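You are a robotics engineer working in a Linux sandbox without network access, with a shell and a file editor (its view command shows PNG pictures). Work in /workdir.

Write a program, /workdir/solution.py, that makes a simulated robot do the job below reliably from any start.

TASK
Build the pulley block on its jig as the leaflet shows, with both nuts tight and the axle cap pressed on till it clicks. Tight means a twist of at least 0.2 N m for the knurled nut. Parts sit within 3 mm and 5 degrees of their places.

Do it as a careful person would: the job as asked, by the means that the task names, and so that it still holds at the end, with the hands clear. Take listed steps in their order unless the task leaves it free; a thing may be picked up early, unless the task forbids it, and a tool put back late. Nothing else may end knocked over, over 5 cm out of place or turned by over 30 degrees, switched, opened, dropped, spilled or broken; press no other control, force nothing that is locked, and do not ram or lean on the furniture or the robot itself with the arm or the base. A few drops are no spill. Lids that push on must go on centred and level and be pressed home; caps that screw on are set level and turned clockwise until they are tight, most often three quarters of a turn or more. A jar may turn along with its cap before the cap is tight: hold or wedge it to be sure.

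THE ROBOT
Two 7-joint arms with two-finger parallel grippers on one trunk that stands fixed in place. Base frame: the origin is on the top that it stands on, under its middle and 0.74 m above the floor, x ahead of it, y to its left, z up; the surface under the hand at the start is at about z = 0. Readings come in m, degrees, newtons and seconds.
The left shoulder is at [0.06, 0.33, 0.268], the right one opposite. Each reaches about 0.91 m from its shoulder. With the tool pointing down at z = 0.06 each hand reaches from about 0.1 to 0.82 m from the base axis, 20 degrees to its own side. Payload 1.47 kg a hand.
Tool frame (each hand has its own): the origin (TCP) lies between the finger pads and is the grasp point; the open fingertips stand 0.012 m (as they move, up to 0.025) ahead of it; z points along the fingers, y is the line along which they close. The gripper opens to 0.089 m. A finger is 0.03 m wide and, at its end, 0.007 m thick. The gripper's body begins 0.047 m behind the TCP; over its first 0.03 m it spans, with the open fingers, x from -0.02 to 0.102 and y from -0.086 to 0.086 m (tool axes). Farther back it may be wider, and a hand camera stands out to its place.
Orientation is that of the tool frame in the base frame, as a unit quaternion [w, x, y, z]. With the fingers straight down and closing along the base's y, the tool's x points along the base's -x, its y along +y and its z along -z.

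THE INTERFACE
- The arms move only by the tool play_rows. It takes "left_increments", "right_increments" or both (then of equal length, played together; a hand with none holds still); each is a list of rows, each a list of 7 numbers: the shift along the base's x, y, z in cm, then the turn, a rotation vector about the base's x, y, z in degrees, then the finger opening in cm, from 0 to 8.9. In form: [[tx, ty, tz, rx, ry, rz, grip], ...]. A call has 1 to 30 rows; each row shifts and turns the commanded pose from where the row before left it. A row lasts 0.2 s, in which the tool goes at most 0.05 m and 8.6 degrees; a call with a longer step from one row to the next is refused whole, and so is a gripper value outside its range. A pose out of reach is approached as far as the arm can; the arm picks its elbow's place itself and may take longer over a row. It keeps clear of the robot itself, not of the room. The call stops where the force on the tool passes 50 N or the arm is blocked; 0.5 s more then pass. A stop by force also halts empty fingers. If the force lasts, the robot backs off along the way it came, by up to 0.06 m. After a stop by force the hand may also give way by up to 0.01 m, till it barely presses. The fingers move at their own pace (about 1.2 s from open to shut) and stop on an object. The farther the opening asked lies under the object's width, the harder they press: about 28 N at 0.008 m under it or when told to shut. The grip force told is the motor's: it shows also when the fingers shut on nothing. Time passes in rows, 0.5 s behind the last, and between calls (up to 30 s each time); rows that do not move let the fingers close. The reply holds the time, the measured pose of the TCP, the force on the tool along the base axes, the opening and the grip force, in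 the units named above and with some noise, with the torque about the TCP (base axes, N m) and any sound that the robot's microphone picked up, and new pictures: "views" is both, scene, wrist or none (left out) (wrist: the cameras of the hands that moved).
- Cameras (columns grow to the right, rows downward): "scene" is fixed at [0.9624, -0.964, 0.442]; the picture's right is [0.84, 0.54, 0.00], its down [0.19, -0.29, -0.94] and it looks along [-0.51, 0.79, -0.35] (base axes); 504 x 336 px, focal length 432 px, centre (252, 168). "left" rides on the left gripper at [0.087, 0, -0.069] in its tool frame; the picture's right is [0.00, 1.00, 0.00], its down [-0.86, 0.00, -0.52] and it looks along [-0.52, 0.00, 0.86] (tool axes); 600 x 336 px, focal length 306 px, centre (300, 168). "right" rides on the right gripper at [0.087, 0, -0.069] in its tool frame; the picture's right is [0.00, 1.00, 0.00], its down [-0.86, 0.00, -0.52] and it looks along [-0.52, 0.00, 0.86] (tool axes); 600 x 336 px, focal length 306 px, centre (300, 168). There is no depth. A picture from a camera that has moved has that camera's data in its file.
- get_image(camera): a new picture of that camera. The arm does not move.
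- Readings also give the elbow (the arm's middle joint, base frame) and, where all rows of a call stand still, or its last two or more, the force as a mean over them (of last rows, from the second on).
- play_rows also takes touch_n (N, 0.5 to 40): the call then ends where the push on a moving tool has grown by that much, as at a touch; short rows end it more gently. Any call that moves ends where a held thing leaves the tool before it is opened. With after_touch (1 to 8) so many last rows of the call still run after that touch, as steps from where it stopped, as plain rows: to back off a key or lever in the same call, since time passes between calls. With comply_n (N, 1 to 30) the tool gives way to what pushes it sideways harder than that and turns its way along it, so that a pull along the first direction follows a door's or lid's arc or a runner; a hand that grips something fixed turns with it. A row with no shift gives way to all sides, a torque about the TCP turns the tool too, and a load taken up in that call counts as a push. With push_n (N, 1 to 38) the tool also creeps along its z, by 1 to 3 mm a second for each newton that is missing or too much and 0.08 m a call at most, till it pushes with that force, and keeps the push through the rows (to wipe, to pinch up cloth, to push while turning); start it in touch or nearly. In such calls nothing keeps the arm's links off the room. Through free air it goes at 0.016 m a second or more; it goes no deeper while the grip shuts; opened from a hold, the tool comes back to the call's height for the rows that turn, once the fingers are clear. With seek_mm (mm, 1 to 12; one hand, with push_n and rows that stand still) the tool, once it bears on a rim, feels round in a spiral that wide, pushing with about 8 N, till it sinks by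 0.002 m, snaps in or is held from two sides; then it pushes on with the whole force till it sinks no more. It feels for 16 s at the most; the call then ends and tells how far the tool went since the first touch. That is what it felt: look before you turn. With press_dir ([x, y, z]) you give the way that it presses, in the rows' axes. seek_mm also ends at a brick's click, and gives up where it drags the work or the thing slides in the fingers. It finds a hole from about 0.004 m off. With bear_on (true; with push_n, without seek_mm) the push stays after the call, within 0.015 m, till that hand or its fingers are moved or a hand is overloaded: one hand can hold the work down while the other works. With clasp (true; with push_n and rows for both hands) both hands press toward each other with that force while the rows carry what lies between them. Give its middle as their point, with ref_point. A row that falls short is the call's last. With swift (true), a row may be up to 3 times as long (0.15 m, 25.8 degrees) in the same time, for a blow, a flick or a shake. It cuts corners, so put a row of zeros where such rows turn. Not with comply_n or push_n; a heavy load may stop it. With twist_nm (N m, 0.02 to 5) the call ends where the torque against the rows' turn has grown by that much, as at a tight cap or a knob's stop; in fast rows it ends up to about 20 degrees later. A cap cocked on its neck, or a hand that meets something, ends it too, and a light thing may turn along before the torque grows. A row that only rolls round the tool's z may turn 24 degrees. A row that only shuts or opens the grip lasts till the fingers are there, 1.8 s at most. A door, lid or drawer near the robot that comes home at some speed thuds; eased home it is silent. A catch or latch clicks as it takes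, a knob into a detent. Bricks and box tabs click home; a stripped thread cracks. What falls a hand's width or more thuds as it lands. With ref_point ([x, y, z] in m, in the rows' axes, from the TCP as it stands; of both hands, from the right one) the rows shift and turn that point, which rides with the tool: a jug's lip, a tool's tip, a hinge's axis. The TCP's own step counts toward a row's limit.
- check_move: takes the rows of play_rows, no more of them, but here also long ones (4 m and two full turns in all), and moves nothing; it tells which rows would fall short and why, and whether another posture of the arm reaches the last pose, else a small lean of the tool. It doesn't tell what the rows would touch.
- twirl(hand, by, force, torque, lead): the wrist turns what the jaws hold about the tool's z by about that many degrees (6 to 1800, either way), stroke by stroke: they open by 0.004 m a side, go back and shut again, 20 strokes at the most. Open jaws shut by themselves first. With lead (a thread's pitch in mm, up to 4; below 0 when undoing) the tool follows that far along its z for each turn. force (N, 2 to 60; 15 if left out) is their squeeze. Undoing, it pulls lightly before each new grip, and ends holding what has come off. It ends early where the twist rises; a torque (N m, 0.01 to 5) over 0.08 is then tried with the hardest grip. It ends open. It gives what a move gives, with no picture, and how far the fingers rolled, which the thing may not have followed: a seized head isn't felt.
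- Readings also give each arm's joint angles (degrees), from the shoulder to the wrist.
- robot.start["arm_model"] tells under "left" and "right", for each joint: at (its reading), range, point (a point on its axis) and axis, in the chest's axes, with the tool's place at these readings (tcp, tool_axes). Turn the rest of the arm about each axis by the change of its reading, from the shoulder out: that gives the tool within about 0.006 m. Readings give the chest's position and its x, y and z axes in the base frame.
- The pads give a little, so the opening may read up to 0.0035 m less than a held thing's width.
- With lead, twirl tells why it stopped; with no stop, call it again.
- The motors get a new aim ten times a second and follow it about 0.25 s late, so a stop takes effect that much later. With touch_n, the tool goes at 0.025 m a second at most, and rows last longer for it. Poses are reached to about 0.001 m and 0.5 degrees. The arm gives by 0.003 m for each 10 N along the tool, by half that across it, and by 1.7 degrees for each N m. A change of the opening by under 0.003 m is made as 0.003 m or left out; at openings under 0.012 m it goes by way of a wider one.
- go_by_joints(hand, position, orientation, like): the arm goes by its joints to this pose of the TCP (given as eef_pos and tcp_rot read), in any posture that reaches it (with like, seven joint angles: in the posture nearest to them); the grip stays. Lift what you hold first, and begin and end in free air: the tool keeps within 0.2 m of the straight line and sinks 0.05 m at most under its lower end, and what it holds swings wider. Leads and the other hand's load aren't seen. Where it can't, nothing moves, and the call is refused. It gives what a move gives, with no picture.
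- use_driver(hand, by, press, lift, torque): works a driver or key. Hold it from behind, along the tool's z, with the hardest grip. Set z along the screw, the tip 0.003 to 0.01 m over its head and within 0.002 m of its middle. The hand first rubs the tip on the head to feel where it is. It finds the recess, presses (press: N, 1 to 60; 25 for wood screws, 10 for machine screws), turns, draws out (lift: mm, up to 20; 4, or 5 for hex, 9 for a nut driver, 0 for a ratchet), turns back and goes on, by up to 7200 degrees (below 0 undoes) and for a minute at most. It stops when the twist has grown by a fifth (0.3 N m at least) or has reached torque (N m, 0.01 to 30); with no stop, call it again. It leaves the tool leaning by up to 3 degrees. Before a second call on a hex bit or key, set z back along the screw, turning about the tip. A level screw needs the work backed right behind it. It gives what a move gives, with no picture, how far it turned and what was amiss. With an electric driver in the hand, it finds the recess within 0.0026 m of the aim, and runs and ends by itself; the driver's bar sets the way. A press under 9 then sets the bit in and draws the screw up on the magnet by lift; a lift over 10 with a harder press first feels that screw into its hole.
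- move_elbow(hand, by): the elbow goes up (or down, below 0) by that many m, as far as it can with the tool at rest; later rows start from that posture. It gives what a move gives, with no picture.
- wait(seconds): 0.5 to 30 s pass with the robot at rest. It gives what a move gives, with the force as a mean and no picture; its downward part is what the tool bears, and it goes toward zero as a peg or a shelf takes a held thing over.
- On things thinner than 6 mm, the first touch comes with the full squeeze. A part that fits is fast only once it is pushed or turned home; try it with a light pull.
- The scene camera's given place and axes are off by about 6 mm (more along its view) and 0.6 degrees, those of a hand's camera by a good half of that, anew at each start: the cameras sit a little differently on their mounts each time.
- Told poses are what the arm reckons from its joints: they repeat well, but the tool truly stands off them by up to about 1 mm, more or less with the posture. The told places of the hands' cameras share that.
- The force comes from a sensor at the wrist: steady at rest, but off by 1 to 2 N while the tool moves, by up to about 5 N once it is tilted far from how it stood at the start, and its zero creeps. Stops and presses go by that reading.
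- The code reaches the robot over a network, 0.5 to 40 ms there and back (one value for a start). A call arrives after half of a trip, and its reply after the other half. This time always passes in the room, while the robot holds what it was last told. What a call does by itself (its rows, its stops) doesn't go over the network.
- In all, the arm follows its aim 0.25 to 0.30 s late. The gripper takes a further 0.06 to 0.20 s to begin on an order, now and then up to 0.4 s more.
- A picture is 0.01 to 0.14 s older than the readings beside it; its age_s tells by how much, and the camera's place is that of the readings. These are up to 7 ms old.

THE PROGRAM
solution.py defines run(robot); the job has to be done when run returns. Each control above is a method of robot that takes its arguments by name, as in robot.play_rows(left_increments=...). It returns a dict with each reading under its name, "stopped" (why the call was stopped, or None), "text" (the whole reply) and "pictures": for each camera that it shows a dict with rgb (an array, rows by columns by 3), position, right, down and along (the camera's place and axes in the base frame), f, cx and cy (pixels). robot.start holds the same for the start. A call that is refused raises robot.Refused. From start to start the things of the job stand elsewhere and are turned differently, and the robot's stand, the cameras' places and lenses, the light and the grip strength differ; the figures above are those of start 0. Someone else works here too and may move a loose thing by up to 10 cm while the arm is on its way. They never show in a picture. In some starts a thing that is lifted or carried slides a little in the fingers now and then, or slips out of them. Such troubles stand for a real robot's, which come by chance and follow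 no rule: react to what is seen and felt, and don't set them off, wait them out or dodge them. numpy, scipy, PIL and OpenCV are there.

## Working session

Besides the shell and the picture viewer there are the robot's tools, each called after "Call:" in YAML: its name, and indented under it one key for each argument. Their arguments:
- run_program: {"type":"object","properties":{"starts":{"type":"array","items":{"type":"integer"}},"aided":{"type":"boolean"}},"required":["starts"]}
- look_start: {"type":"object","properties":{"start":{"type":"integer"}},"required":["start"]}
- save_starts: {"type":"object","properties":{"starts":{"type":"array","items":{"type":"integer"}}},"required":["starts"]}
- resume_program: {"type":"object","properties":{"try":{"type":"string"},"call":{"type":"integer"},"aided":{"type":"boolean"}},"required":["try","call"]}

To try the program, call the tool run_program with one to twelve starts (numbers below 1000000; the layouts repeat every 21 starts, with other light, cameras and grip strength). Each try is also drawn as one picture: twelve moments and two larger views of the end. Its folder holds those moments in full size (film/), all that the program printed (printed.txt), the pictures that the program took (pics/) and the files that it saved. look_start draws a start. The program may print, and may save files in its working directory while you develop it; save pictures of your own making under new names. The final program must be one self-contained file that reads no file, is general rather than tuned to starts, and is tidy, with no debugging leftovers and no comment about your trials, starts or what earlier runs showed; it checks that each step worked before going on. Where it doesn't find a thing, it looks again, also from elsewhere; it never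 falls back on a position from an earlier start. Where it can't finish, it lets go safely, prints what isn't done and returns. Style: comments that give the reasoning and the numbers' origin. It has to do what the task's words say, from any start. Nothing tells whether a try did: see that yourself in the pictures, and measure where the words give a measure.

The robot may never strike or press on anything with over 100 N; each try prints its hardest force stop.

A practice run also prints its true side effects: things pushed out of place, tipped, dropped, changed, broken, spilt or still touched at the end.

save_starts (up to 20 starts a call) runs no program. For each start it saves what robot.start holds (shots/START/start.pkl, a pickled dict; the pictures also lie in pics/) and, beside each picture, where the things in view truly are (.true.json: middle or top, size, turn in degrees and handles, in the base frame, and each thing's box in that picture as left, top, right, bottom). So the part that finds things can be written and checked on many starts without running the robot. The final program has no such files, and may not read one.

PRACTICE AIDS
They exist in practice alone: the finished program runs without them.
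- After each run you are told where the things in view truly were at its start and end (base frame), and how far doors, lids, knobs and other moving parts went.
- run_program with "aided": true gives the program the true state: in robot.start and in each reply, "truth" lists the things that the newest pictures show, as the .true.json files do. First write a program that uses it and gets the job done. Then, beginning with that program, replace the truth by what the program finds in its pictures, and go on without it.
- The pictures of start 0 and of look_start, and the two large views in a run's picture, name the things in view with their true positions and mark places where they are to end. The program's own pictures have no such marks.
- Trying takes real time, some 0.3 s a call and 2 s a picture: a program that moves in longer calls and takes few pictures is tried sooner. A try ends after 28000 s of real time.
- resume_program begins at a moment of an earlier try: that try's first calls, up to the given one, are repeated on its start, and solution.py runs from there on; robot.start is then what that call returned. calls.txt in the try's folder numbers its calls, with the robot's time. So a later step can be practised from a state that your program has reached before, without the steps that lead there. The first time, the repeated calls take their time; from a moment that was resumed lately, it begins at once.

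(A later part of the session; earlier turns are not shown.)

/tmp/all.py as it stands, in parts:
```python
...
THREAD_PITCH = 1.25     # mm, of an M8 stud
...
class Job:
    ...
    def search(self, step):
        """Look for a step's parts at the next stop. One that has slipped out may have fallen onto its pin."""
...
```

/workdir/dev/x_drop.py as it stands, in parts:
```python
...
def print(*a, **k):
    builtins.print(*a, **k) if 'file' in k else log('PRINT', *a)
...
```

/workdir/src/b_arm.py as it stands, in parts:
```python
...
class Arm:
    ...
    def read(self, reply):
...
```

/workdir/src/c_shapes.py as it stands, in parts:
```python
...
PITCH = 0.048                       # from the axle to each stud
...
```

```bash
cd /workdir; ls; ls runs | tail -15; wc -l solution.py; cp -r src dev/src_024 2>/dev/null; md5sum solution.py; ls runs/024_start220
```

```text
__pycache__
dev
pics
runs
shots
solution.py
src
start0
view
023_start74
023_start75
023_start77
024_start212
024_start213
024_start214
024_start215
024_start216
024_start218
024_start219
024_start220
024_start223
024_start225
024_start226
024_start229
1837 solution.py
1caaddf9cc4bc089cb407a67900ec698  solution.py
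calls.txt
film
film.png
pics
printed.txt
solution.py
```

```bash
cd /workdir; cat runs/024_start220/printed.txt | head -50; grep -n -i "twirl" runs/024_start220/calls.txt | cut -c1-400 | head -40
```

```text
nut on the right stud at 88 mm: the jaws have not closed on the nut
nut on the left stud at 88 mm: the nut has not come tight
The pulley block is built.
486:486 838.4 s twirl
488:488 899.6 s twirl
490:490 950.2 s twirl
517:517 1002.9 s twirl
519:519 1005.7 s twirl
521:521 1008.5 s twirl
523:523 1011.2 s twirl
525:525 1014.0 s twirl
527:527 1016.8 s twirl
529:529 1019.5 s twirl
540:540 1100.3 s twirl
542:542 1161.8 s twirl
544:544 1198.0 s twirl
546:546 1227.0 s twirl
```

View /workdir/runs/024_start220/film.png

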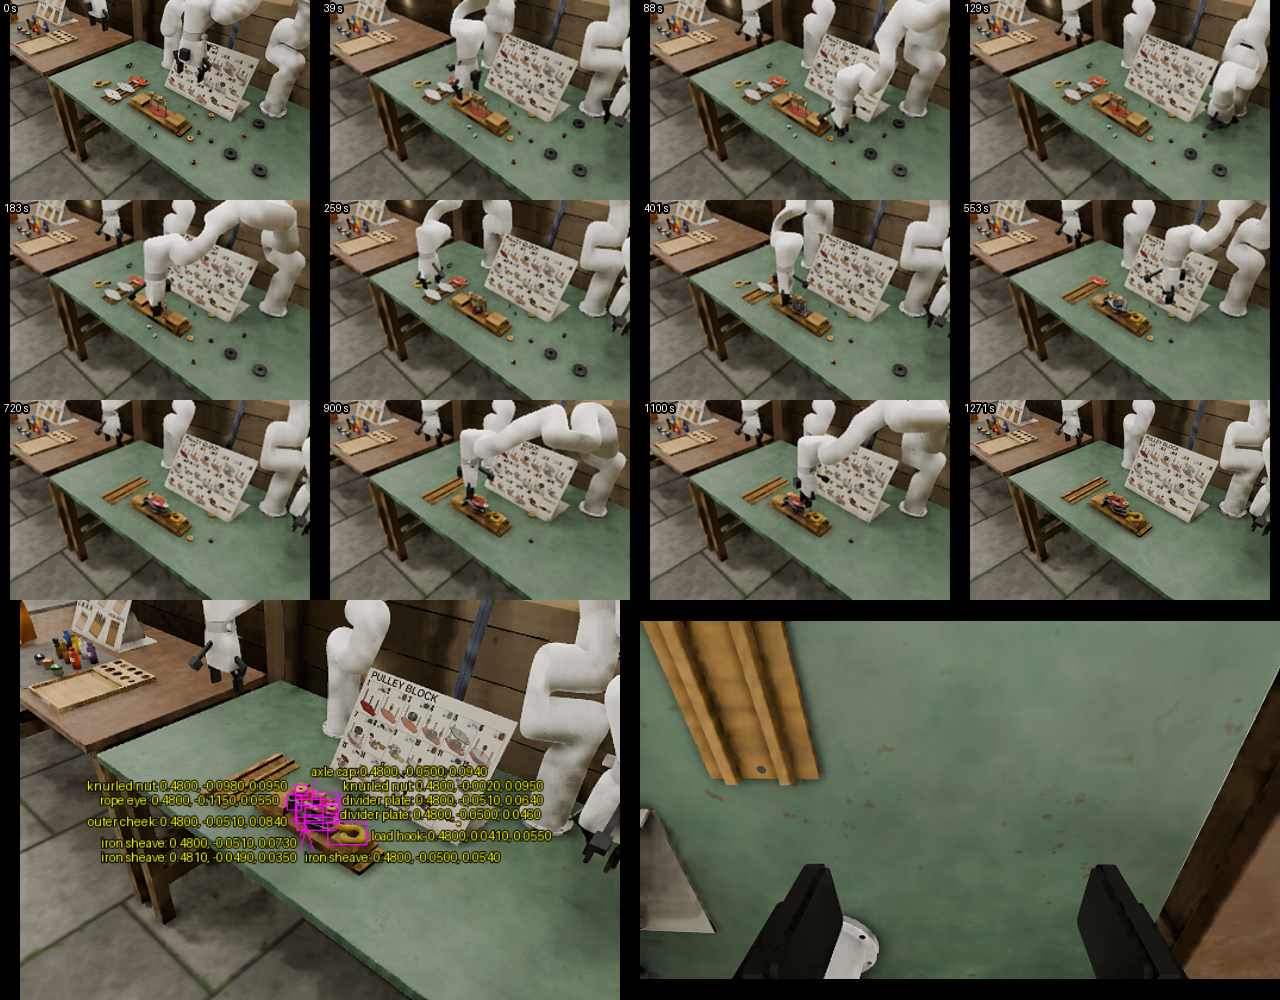

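```bash
cd /workdir; sed -n 470,580p runs/024_start220/calls.txt | cut -c1-200; grep -n "has not come tight" solution.py
```

```text
470 755.8 s play_rows
471 756.9 s play_rows
472 757.9 s play_rows
473 759.1 s play_rows
474 760.0 s play_rows
475 761.9 s play_rows
476 764.0 s play_rows
477 765.4 s play_rows
478 766.5 s play_rows
479 767.4 s play_rows
480 768.8 s play_rows
481 770.5 s go_by_joints
482 771.4 s play_rows
483 772.2 s play_rows
484 774.7 s play_rows
485 775.4 s play_rows
486 838.4 s twirl
487 839.1 s play_rows
488 899.6 s twirl
489 900.3 s play_rows
490 950.2 s twirl
491 951.4 s play_rows
492 952.7 s play_rows
493 955.6 s play_rows
494 956.7 s play_rows
495 957.4 s play_rows
496 958.4 s play_rows
497 961.5 s go_by_joints
498 962.8 s play_rows
499 964.0 s play_rows
500 965.2 s play_rows
501 966.1 s play_rows
502 967.2 s play_rows
503 967.9 s play_rows
504 969.8 s play_rows
505 971.4 s play_rows
506 972.6 s play_rows
507 973.4 s play_rows
508 974.5 s play_rows
509 975.4 s play_rows
510 976.4 s play_rows
511 977.7 s play_rows
512 979.7 s go_by_joints
513 980.6 s play_rows
514 981.4 s play_rows
515 983.9 s play_rows
516 984.7 s play_rows
517 1002.9 s twirl
518 1003.6 s play_rows
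519 1005.7 s twirl
520 1006.4 s play_rows
521 1008.5 s twirl
522 1009.2 s play_rows
523 1011.2 s twirl
524 1012.0 s play_rows
525 1014.0 s twirl
526 1014.7 s play_rows
527 1016.8 s twirl
528 1017.5 s play_rows
529 1019.5 s twirl
530 1020.3 s play_rows
531 1021.0 s play_rows
532 1021.9 s play_rows
533 1023.1 s go_by_joints
534 1025.2 s play_rows
535 1026.2 s go_by_joints
536 1027.1 s play_rows
537 1031.7 s go_by_joints
538 1033.2 s play_rows
539 1037.8 s play_rows
540 1100.3 s twirl
541 1101.0 s play_rows
542 1161.8 s twirl
543 1162.5 s play_rows
544 1198.0 s twirl
545 1198.8 s play_rows
546 1227.0 s twirl
547 1228.1 s play_rows
548 1229.5 s play_rows
549 1232.2 s play_rows
550 1233.2 s play_rows
551 1234.0 s play_rows
552 1234.9 s play_rows
553 1237.4 s go_by_joints
554 1239.5 s play_rows
555 1240.8 s play_rows
556 1241.9 s play_rows
557 1242.8 s play_rows
558 1243.8 s play_rows
559 1244.5 s play_rows
560 1246.5 s play_rows
561 1248.8 s play_rows
562 1250.1 s play_rows
563 1251.3 s play_rows
564 1252.2 s play_rows
565 1253.5 s play_rows
566 1255.2 s go_by_joints
567 1256.1 s play_rows
568 1256.9 s play_rows
569 1259.5 s play_rows
570 1260.2 s play_rows
571 1263.7 s play_rows
572 1264.5 s play_rows
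573 1266.2 s play_rows
574 1267.0 s play_rows
575 1267.9 s play_rows
576 1270.8 s go_by_joints
1703:        raise Trouble("the nut has not come tight")
```

```bash
cd /workdir; sed -n 1640,1837p solution.py
```

```text
        hand.go(hand.aim.at_height(HOVER), step=0.02)
        view = hand.look(WIDEST)
        for part in self.bench.built:
            if part.pose.p[2] > step.seat + kind.height:
                view.mask(part.points())

        def reading(askew, reaches):
            def place(x):
                return (target @ pivot).nudged([*x[:5], x[5] + askew]) @ pivot.inverse()

            x, score = fit([view], kind.shape, kind.colour, place, [0, 0, 5, 0, 0, 5 * any(kind.hole)], (), reaches)
            return Part(kind, place(x), score)

        starts = product(range(-48, 49, 8) if any(kind.hole) else [0], ((3, 2, 1.5), (12, 8, 4, 2, 1.5)))
        return max((reading(*start) for start in starts), key=lambda part: part.score)

    def straighten(self, step):
        """The eye and the hook can swing on their studs till the nuts are tight. One that is seen
        over 1.5 degrees off is taken between the jaws, which then close where it belongs."""
        hand, kind = self.use(self.side_for(step.target(self.hand.jig).p)), step.kind
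        target = step.target(hand.jig)
        grip = max(GRIPS[kind], key=lambda grip: grip.width)
        # The fingers stand 7 mm farther out than the middle of the bow, to be clear of the plates.
        point = np.multiply(grip.point, MM) - 0.007 * unit(kind.hole) + Z * (tip_reach(grip.width * MM) - 0.005)
        inward = heading(kind.hole)
        jaws = max((Pose(point, attitude(yaw)) for yaw in (inward + 180, inward)),
                   key=lambda jaws: bool(posture(hand.side, target @ jaws)))
        hand.fly((target @ jaws).shifted(target.R @ kind.hole).at_height(HOVER))
        seen = self.seen_on_pin(step)
        if seen.score < FAIR_SCORE or turned(seen.pose.R, target.R) > 1.5:
            start = seen.pose.at_height(target.p[2]) @ jaws
            hand.go(start.at_height(HOVER), start.shifted(Z * 0.06), opening=(grip.width + 16) * MM, hold=3)
            if hand.lower(start, 0.004, 4) > 0.002:
                raise Trouble("a finger has met something")
            hand.go(target @ jaws, step=0.003)
            hand.move(opening=(grip.width - 4) * MM)
            found = abs(hand.width - grip.width * MM) < 0.002
            hand.release()
            self.rise()
            if not found:
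                raise Trouble(f"the {kind.name} was not felt in its place")
        return True

    def tighten(self, step):
        """Run the nut down till the twist is reached. Then feel for its top, with the fingertips
        on either side of the stud: it has to be the washer that stopped it."""
        hand = self.hand
        centre, hand.held = step.target(hand.jig).p, None

        def over_stud(z):
            return Pose(np.append(centre[:2], z), attitude(heading(hand.pose.R[:, 0])))

        for twist in TWISTS:
            hand.read(self.robot.twirl(hand=hand.side, by=1800, force=15, torque=twist, lead=THREAD_PITCH))
            hand.aim, hand.opening = hand.pose, hand.width
            if "rose to the torque" in (hand.stopped or ""):
                on_top = step.seat + NUT.height + tip_reach(0.014)
                hand.go(over_stud(on_top + 0.014), step=0.01)
                hand.move(opening=0.014)
                hand.lower(over_stud(on_top - 0.005), 0.0015, 3)
                return -0.003 < hand.pose.p[2] - on_top < 0.004     # at the thread's start it is 8 mm higher
            # The tips must stay 2 mm over the nut's final seat, or they would rub on the cheek.
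            hand.go(over_stud(max(hand.pose.p[2], step.seat + 0.002 + tip_reach(2 * NUT.radius))))
        raise Trouble("the nut has not come tight")

    def clicks(self, force):
        """Press, and listen for the cap's snap."""
        hand = self.hand
        hand.press(force, 14)
        clicked = "snap" in (hand.reply.get("heard") or "")
        hand.move(hand.pose.shifted(Z * 0.006))     # the arm gives by 8 mm under such a push
        return clicked

    def finish(self, part, step):
        """Complete a step whose part is on its pin but not in the hand."""
        kind, self.leads = step.kind, [part.pose.p]
        if any(kind.hole):
            return self.straighten(step)
        if kind not in (NUT, CAP):
            return True
        # The jaws go round the nut; shut, they press on the cap's top.
        opening, depth = (0.04, 0.004) if kind is NUT else (0, -CAP.height / 2)
        hand = self.use(self.side_for(part.pose.p))
        pose = step.tool_pose(hand.side, hand.jig, Pose(np.zeros(3), UPSIDE_DOWN))
        hand.fly(pose.at_height(HOVER))
        hand.move(opening=opening)
        hand.lower(pose.at_height(part.pose.p[2] + tip_reach(opening) - depth), 0.002, 4)
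        return self.tighten(step) if kind is NUT else self.clicks(34) or self.is_on_pin(part, step)

    def mount(self, step):
        """Put the held part in its place. It is there if it was felt to land at the right height,
        or else is seen there."""
        hand, kind = self.hand, step.kind
        hand.fly(step.tool_pose(hand.side, hand.jig, hand.held.pose).at_height(HOVER))
        # A hook that slides also tips, and its long boss then binds on the stud.
        tipped = hand.inspect() > 0.002 and kind is HOOK
        seated = is_square(kind, hand.held.pose) and step.tool_pose(hand.side, hand.jig, hand.held.pose)
        if tipped or not seated:
            raise Trouble(f"the {kind.name} has shifted between the fingers")
        short = SHORT_OF_SEAT.get(kind, 0)
        entry = (AXLE_TOP if kind.round and not step.pin else STUD_TOP) - step.seat - short
        left = hand.thread(seated.shifted(Z * short), entry)
        if kind in (BUSH, SPACER) and abs(left - kind.height) < 0.0015:
            # It has landed on its like, which must have slipped out over the pin.
            self.rise()
            self.set_down(hand.pose.p)
            return True
        if left > min(entry - 0.003, 0.008):
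            raise Trouble(f"the {kind.name} has not gone down its pin")
        part = Part(kind, hand.pose @ hand.held.pose)
        self.leads = [part.pose.p]
        if kind is NUT:
            return self.tighten(step)
        clicked = kind is CAP and self.clicks(28)       # such fits take up to 24 N
        hand.release(0.005 if kind is HOOK else 0.008)
        self.rise()
        if kind is CAP:
            return clicked or self.finish(part, step)
        return (abs(left) < 0.0025 or self.is_on_pin(self.seen_on_pin(step), step)) and self.finish(part, step)

    def attempt(self, step):
        """One go at a step; True if it is done. A go may also end with the part put somewhere handier."""
        part = self.choose(step)
        if part is None:
            raise Lost(f"no {step.kind.name} was found on the bench")
        if self.is_on_pin(part, step, SHORT_OF_SEAT.get(step.kind, 0)):
            self.bench.loose.remove(part)
            return self.finish(part, step)
        grasp = self.misses(part) % 4 < 3 and plan_grasp(self.bench, part, step, self.failed)
        if not grasp:
            return self.drag(part)
        grasp, hand = self.pick(part, grasp, step), self.hand
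        if not grasp:
            return False
        if not (grasp.grip.firm and is_square(step.kind, hand.held.pose)):
            return self.set_down(hand.pose.p)
        if not step.tool_pose(hand.side, hand.jig, hand.held.pose):
            return self.set_down(hand.jig.p)    # where the other arm can take over
        return self.mount(step)

    def recover(self):
        """After a mishap: end up hovering with an empty hand. If no free place can be reached
        for a held part, it is lowered onto whatever is under it."""
        hand = self.hand
        for last in (False, False, True):
            try:
                if hand.holds() and not last:
                    self.rise()
                    return self.set_down(hand.pose.p)
                if hand.holds():
                    hand.lower(hand.pose.at_height(0), 0.004, 3)
                if hand.held:
                    self.leads = [hand.pose.p] + [(hand.pose.p + lead) / 2 for lead in self.leads[:1]] + self.leads
                    hand.held = None
                if hand.opening < hand.width:
                    hand.release()
                return self.rise()
            except (Trouble, self.robot.Refused) as trouble:
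                print("while getting clear:", trouble)

    def persist(self, action, step):
        """Go at something till it has worked."""
        hints = [part.pose.p for part in self.bench.loose if part.kind is step.kind and not part.clear]
        self.failed, self.leads, self.stops = [], [], tour(hints + [self.bench.jig.pose.p], NEARBY)
        for _ in range(TRIES):
            try:
                if action(step):
                    return self.rise()
                self.rise()
            except (Trouble, self.robot.Refused) as trouble:
                print(f"{step}: {trouble}")
                self.recover()
        raise Lost(f"the {step} has not worked in {TRIES} goes")

    def do(self, step):
        if step.kind is NUT and self.bench.built[-1].kind is not NUT:
            for swinging in leaflet_steps():
                if any(swinging.kind.hole):
                    self.persist(self.straighten, swinging)
        self.persist(self.attempt, step)
        self.bench.add_built(step.kind, step.target(self.bench.jig.pose))


def run(robot):
    job = Job(robot)
    try:
        job.survey()
        while job.todo:
            job.do(job.todo[0])
            job.todo.pop(0)
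    except (Lost, Trouble, robot.Refused) as trouble:
        print(f"Stopped: {trouble}. Not done: {'; '.join(map(str, job.todo))}.")
    else:
        print("The pulley block is built.")
    try:
        job.park()
    except (Trouble, robot.Refused) as trouble:
        print("The arm stays where it is:", trouble)
```

```bash
cd /workdir; for s in 212 213 214 215 216 218 219 220 223 225 226 229; do echo "== $s: $(tail -1 runs/024_start$s/calls.txt)"; cat runs/024_start$s/printed.txt; awk '{ if ($4=="twirl") printf "%.0f ", $2-p; p=$2 } END {print ""}' runs/024_start$s/calls.txt; cmp solution.py runs/024_start$s/solution.py; done
```

```text
== 212: 527 1149.6 s go_by_joints
The pulley block is built.
62 62 35 63 62 35 
== 213: 635 1336.1 s go_by_joints
spacer on the right stud at 28 mm: stopped in row 3 (left hand): the held thing left the tool; the commanded pose is now the measured one
spacer on the right stud at 28 mm: stopped (left hand): the held thing left the tool; the commanded pose is now the measured one
rope eye on the right stud at 47 mm: stopped in row 2 (right hand): the held thing left the tool; the commanded pose is now the measured one
The pulley block is built.
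64 61 33 63 62 34 
== 214: 509 1167.5 s go_by_joints
The pulley block is built.
64 62 46 64 63 46 
== 215: 768 1582.5 s go_by_joints
sheave on the axle at 28 mm: stopped in row 1 (left hand): the held thing left the tool; the commanded pose is now the measured one
washer on the left stud at 86 mm: stopped in row 2 (right hand): the held thing left the tool; the commanded pose is now the measured one
washer on the left stud at 86 mm: stopped in row 2 (right hand): the held thing left the tool; the commanded pose is now the measured one
washer on the left stud at 86 mm: stopped in row 2 (right hand): the held thing left the tool; the commanded pose is now the measured one
washer on the left stud at 86 mm: it found no way there; nothing moved
while getting clear: it found no way there; nothing moved
nut on the left stud at 88 mm: the jaws have not closed on the nut
The pulley block is built.
64 62 36 63 63 36 
== 216: 540 1164.6 s go_by_joints
spacer on the right stud at 28 mm: the jaws have not closed on the spacer
The pulley block is built.
64 62 36 62 61 44 
== 218: 551 1217.5 s go_by_joints
sheave on the axle at 28 mm: the jaws have not closed on the sheave
The pulley block is built.
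64 61 25 63 61 78 
== 219: 592 1270.0 s go_by_joints
The pulley block is built.
64 62 44 65 62 44 
== 220: 576 1270.8 s go_by_joints
nut on the right stud at 88 mm: the jaws have not closed on the nut
nut on the left stud at 88 mm: the nut has not come tight
The pulley block is built.
63 60 50 18 2 2 2 2 2 2 62 61 36 28 
== 223: 545 1178.5 s go_by_joints
divider on the axle at 63 mm: stopped in row 2 (right hand): the held thing left the tool; the commanded pose is now the measured one
The pulley block is built.
63 62 24 63 61 45 
== 225: 535 1144.6 s go_by_joints
The pulley block is built.
63 61 35 63 62 36 
== 226: 604 1330.6 s go_by_joints
sheave on the axle at 47 mm: stopped in row 2 (left hand): the held thing left the tool; the commanded pose is now the measured one
The pulley block is built.
63 62 35 65 62 27 
== 229: 601 1310.7 s go_by_joints
The pulley block is built.
64 63 70 63 62 36 
```

```bash
cd /workdir; cp solution.py dev/final_024.py; grep -n "TWISTS\|THREAD_PITCH" solution.py; sed -n '/^TWISTS/,+1p' solution.py; grep -n -B4 "^TWISTS" solution.py
cat > solution.py <<'EOF'
def run(robot):
    s = robot.start
    for side in ("left", "right"):
        print(side, s[side + "_eef_pos"], s[side + "_grip_width"], s[side + "_joint angles"])
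    side = min(("left", "right"), key=lambda h: s[h + "_eef_pos"][2])
    for i in range(3):
        r = robot.twirl(hand=side, by=1800, force=15, torque=0.3, lead=PITCH)
        print(r["stopped"]); print(r["text"][:900]); print()
EOF
python3 - <<'EOF'
import re
src=open('/workdir/dev/final_024.py').read()
p=re.search(r'^THREAD_PITCH = ([\d.]+)',src,re.M).group(1)
s=open('/workdir/solution.py').read()
open('/workdir/solution.py','w').write(f"PITCH = {p}\n"+s)
EOF
head -3 solution.py
```

```text
1411:TWISTS = (0.3, 0.3, 0.3, 0.3, 0.3, 0.25, 0.22)
1412:THREAD_PITCH = 1.25     # mm, of an M8 stud
1692:        for twist in TWISTS:
1693:            hand.read(self.robot.twirl(hand=hand.side, by=1800, force=15, torque=twist, lead=THREAD_PITCH))
TWISTS = (0.3, 0.3, 0.3, 0.3, 0.3, 0.25, 0.22)
THREAD_PITCH = 1.25     # mm, of an M8 stud
1407-# thread, the cap at its snap, and the washer when the fingertips beside it meet the cheek.
1408-SHORT_OF_SEAT = {NUT: 0.0105, CAP: 0.004, WASHER: 0.004}
1409-# N m, for one call of twirl after another. A call makes almost three turns and the thread takes
1410-# about seven. The task asks for 0.2; a weak grip slips before it reaches half as much again.
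1411:TWISTS = (0.3, 0.3, 0.3, 0.3, 0.3, 0.25, 0.22)
PITCH = 1.25
def run(robot):
    s = robot.start
```

Call:
resume_program:
  try: "024_start220"
  call: 516

```text
start 220: the program ran to its end; ended at 1007 s after 3 calls; force stops 0; side effects: block nut is still touched; picture: runs/025_start220/film.png
truly, at the start (base frame, m): bronze bush middle [0.447, 0.164, 0.008], turned -91.0 degrees; iron sheave middle [0.455, 0.446, 0.007], turned 42.0 degrees; steel spacer middle [0.355, 0.076, 0.008], turned -115.0 degrees; steel spacer middle [0.571, -0.017, 0.008], turned 179.0 degrees; divider plate middle [0.534, -0.32, 0.02], turned 88.0 degrees; bronze bush middle [0.328, 0.317, 0.008], turned -124.0 degrees; iron sheave middle [0.459, 0.326, 0.007], turned 125.0 degrees; load hook middle [0.502, -0.457, 0.008], turned -30.0 degrees; rope eye middle [0.26, -0.503, 0.008], turned -164.0 degrees; divider plate middle [0.445, -0.32, 0.02], turned 91.0 degrees; bronze bush middle [0.593, 0.244, 0.008], turned 122.0 degrees; iron sheave middle [0.211, 0.328, 0.007], turned -123.0 degrees; steel spacer middle [0.593, 0.041, 0.008], turned -134.0 degrees; steel spacer middle [0.33, 0.02, 0.008], turned -42.0 degrees; outer cheek middle [0.356, -0.32, 0.02], turned 90.0 degrees; flat washer middle [0.383, -0.185, 0.016], turned 90.0 degrees
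truly, at the end (base frame, m): bronze bush middle [0.48, -0.05, 0.036], turned -158.0 degrees; iron sheave middle [0.48, -0.05, 0.073], turned -69.0 degrees; steel spacer middle [0.48, -0.002, 0.036], turned -111.0 degrees; divider plate middle [0.48, -0.05, 0.046], turned 90.0 degrees; iron sheave middle [0.48, -0.05, 0.054], turned 35.0 degrees; load hook middle [0.48, 0.041, 0.055], turned 90.0 degrees; rope eye middle [0.48, -0.115, 0.055], turned 89.0 degrees; divider plate middle [0.48, -0.051, 0.065], turned 90.0 degrees; bronze bush middle [0.48, -0.05, 0.074], turned 46.0 degrees; iron sheave middle [0.48, -0.049, 0.035], turned 162.0 degrees; steel spacer middle [0.48, -0.098, 0.036], turned 157.0 degrees; outer cheek middle [0.48, -0.05, 0.084], turned 89.0 degrees; flat washer middle [0.48, -0.098, 0.087], turned -179.0 degrees; flat washer middle [0.481, -0.002, 0.087], turned 164.0 degrees; knurled nut middle [0.479, -0.098, 0.095], turned -84.0 degrees; knurled nut middle [0.48, -0.002, 0.102], turned 115.0 degrees
t_force: [0.4, -0.6, 1.2]
left_mean force: [0.94, -0.09, 2.69]
left_moment: [0.09, 0.02, 0.0]
left_grip_width: 0.0
left_grip_force: 17.1
left_joint angles: [41.0, 18.4, -3.3, 109.6, 1.6, 52.0, 16.8]
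left_elbow: [0.1689, 0.2389, 0.5301]
right_eef_pos: [0.3609, -0.4997, 0.2]
right_tcp_rot: [-0.003, 1.0, 0.001, 0.001]
right_force: [0.5, -0.3, -0.5]
right_mean force: [0.52, -0.28, -0.65]
right_moment: [0.07, 0.06, -0.01]
right_grip_width: 0.0889
right_grip_force: 0.1
right_joint angles: [-29.9, -22.4, 0.3, 143.7, 0.4, 58.7, -29.9]
right_elbow: [0.006, -0.298, 0.559]
chest position: [-0.0, -0.0, 0.268]
chest axes: [[1.0, 0.0, 0.0], [0.0, 1.0, 0.0], [0.0, 0.0, 1.0]]
fingers rolled: 110.0
strokes: 2
stopped: the grip shut on nothing

the jaws are shut, and hold nothing
time_s: 1004.9
left_eef_pos: [0.4823, -0.0006, 0.1336]
left_tcp_rot: [0.002, 0.985, -0.174, 0.0]
left_force: [0.1, -0.5, 0.9]
left_mean force: [0.06, -0.48, 0.94]
left_moment: [0.1, 0.05, 0.0]
left_grip_width: 0.0
left_grip_force: 17.0
left_joint angles: [41.0, 18.4, -3.3, 109.6, 1.6, 52.0, 16.8]
left_elbow: [0.1689, 0.2389, 0.5301]
right_eef_pos: [0.3609, -0.4997, 0.2]
right_tcp_rot: [-0.003, 1.0, 0.001, 0.001]
right_force: [0.6, -0.3, -0.5]
right_mean force: [0.55, -0.28, -0.68]
right_moment: [0.07, 0.08, -0.02]
right_grip_width: 0.0889
right_grip_force: 0.0
right_joint angles: [-29.9, -22.4, 0.3, 143.7, 0.4, 58.7, -29.9]
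right_elbow: [0.006, -0.298, 0.559]
chest position: [-0.0, -0.0, 0.268]
chest axes: [[1.0, 0.0, 0.0], [0.0, 1.0, 0.0], [0.0, 0.0, 1.0]]
fingers rolled: 0.0
strokes: 0
stopped: the jaws are shut, and hold nothing

the jaws are shut, and hold nothing
time_s: 1007.0
left_eef_pos: [0.4823, -0.0006, 0.1336]
left_tcp_rot: [0.002, 0.985, -0.174, 0.0]
left_force: [0.1, -0.4, 0.7]
left_mean force: [0.01, -0.45, 0.84]
left_moment: [0.07, 0.04, 0.0]
left_grip_width: 0.0
left_grip_force: 17.5
left_joint angles: [41.0, 18.4, -3.3, 109.6, 1.6, 52.0, 16.8]
left_elbow: [0.1689, 0.2389, 0.5301]
right_eef_pos: [0.3609, -0.4997, 0.2]
right_tcp_rot: [-0.003, 1.0, 0.001, 0.001]
right_force: [0.6, -0.4, -0.6]
right_mean force: [0.55, -0.28, -0.65]
right_moment: [0.08, 0.08, -0.01]
right_grip_width: 0.0889
right_grip_force: 0.0
right_joint angles: [-29.9, -22.4, 0.3, 143.7, 0.4, 58.7, -29.9]
right_elbow: [0.006, -0.298, 0.559]
chest position: [-0.0, -0.0, 0.268]
chest axes: [[1.0, 0.0, 0.0], [0.0, 1.0, 0.0], [0.0, 0.0, 1.0]]
fingers rolled: 0.0
strokes: 0
stopped: the jaws are shut, and hold nothing
```

```bash
cd /workdir; cp dev/final_024.py solution.py; md5sum solution.py; head -12 runs/025_start220/printed.txt; ls runs/025_start220/film
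```

```text
1caaddf9cc4bc089cb407a67900ec698  solution.py
left [0.4801, -0.0023, 0.1316] 0.0263 [36.7, 18.4, 1.7, 109.9, -0.4, 51.6, -51.2]
right [0.3609, -0.4997, 0.2] 0.0889 [-29.9, -22.4, 0.3, 143.7, 0.4, 58.7, -29.9]
the grip shut on nothing
time_s: 1002.9
left_eef_pos: [0.4822, -0.0006, 0.1336]
left_tcp_rot: [0.002, 0.985, -0.174, 0.0]
left_force: [0.4, -0.6, 1.2]
left_mean force: [0.94, -0.09, 2.69]
left_moment: [0.09, 0.02, 0.0]
left_grip_width: 0.0
left_grip_force: 17.1
left_joint angles: [41.0, 18.4, -3.3, 109.6, 1.6, 52.0, 16.8]
00_0s.png
01_39s.png
02_88s.png
03_115s.png
04_161s.png
05_232s.png
06_322s.png
07_447s.png
08_615s.png
09_720s.png
10_900s.png
11_1007s.png
```

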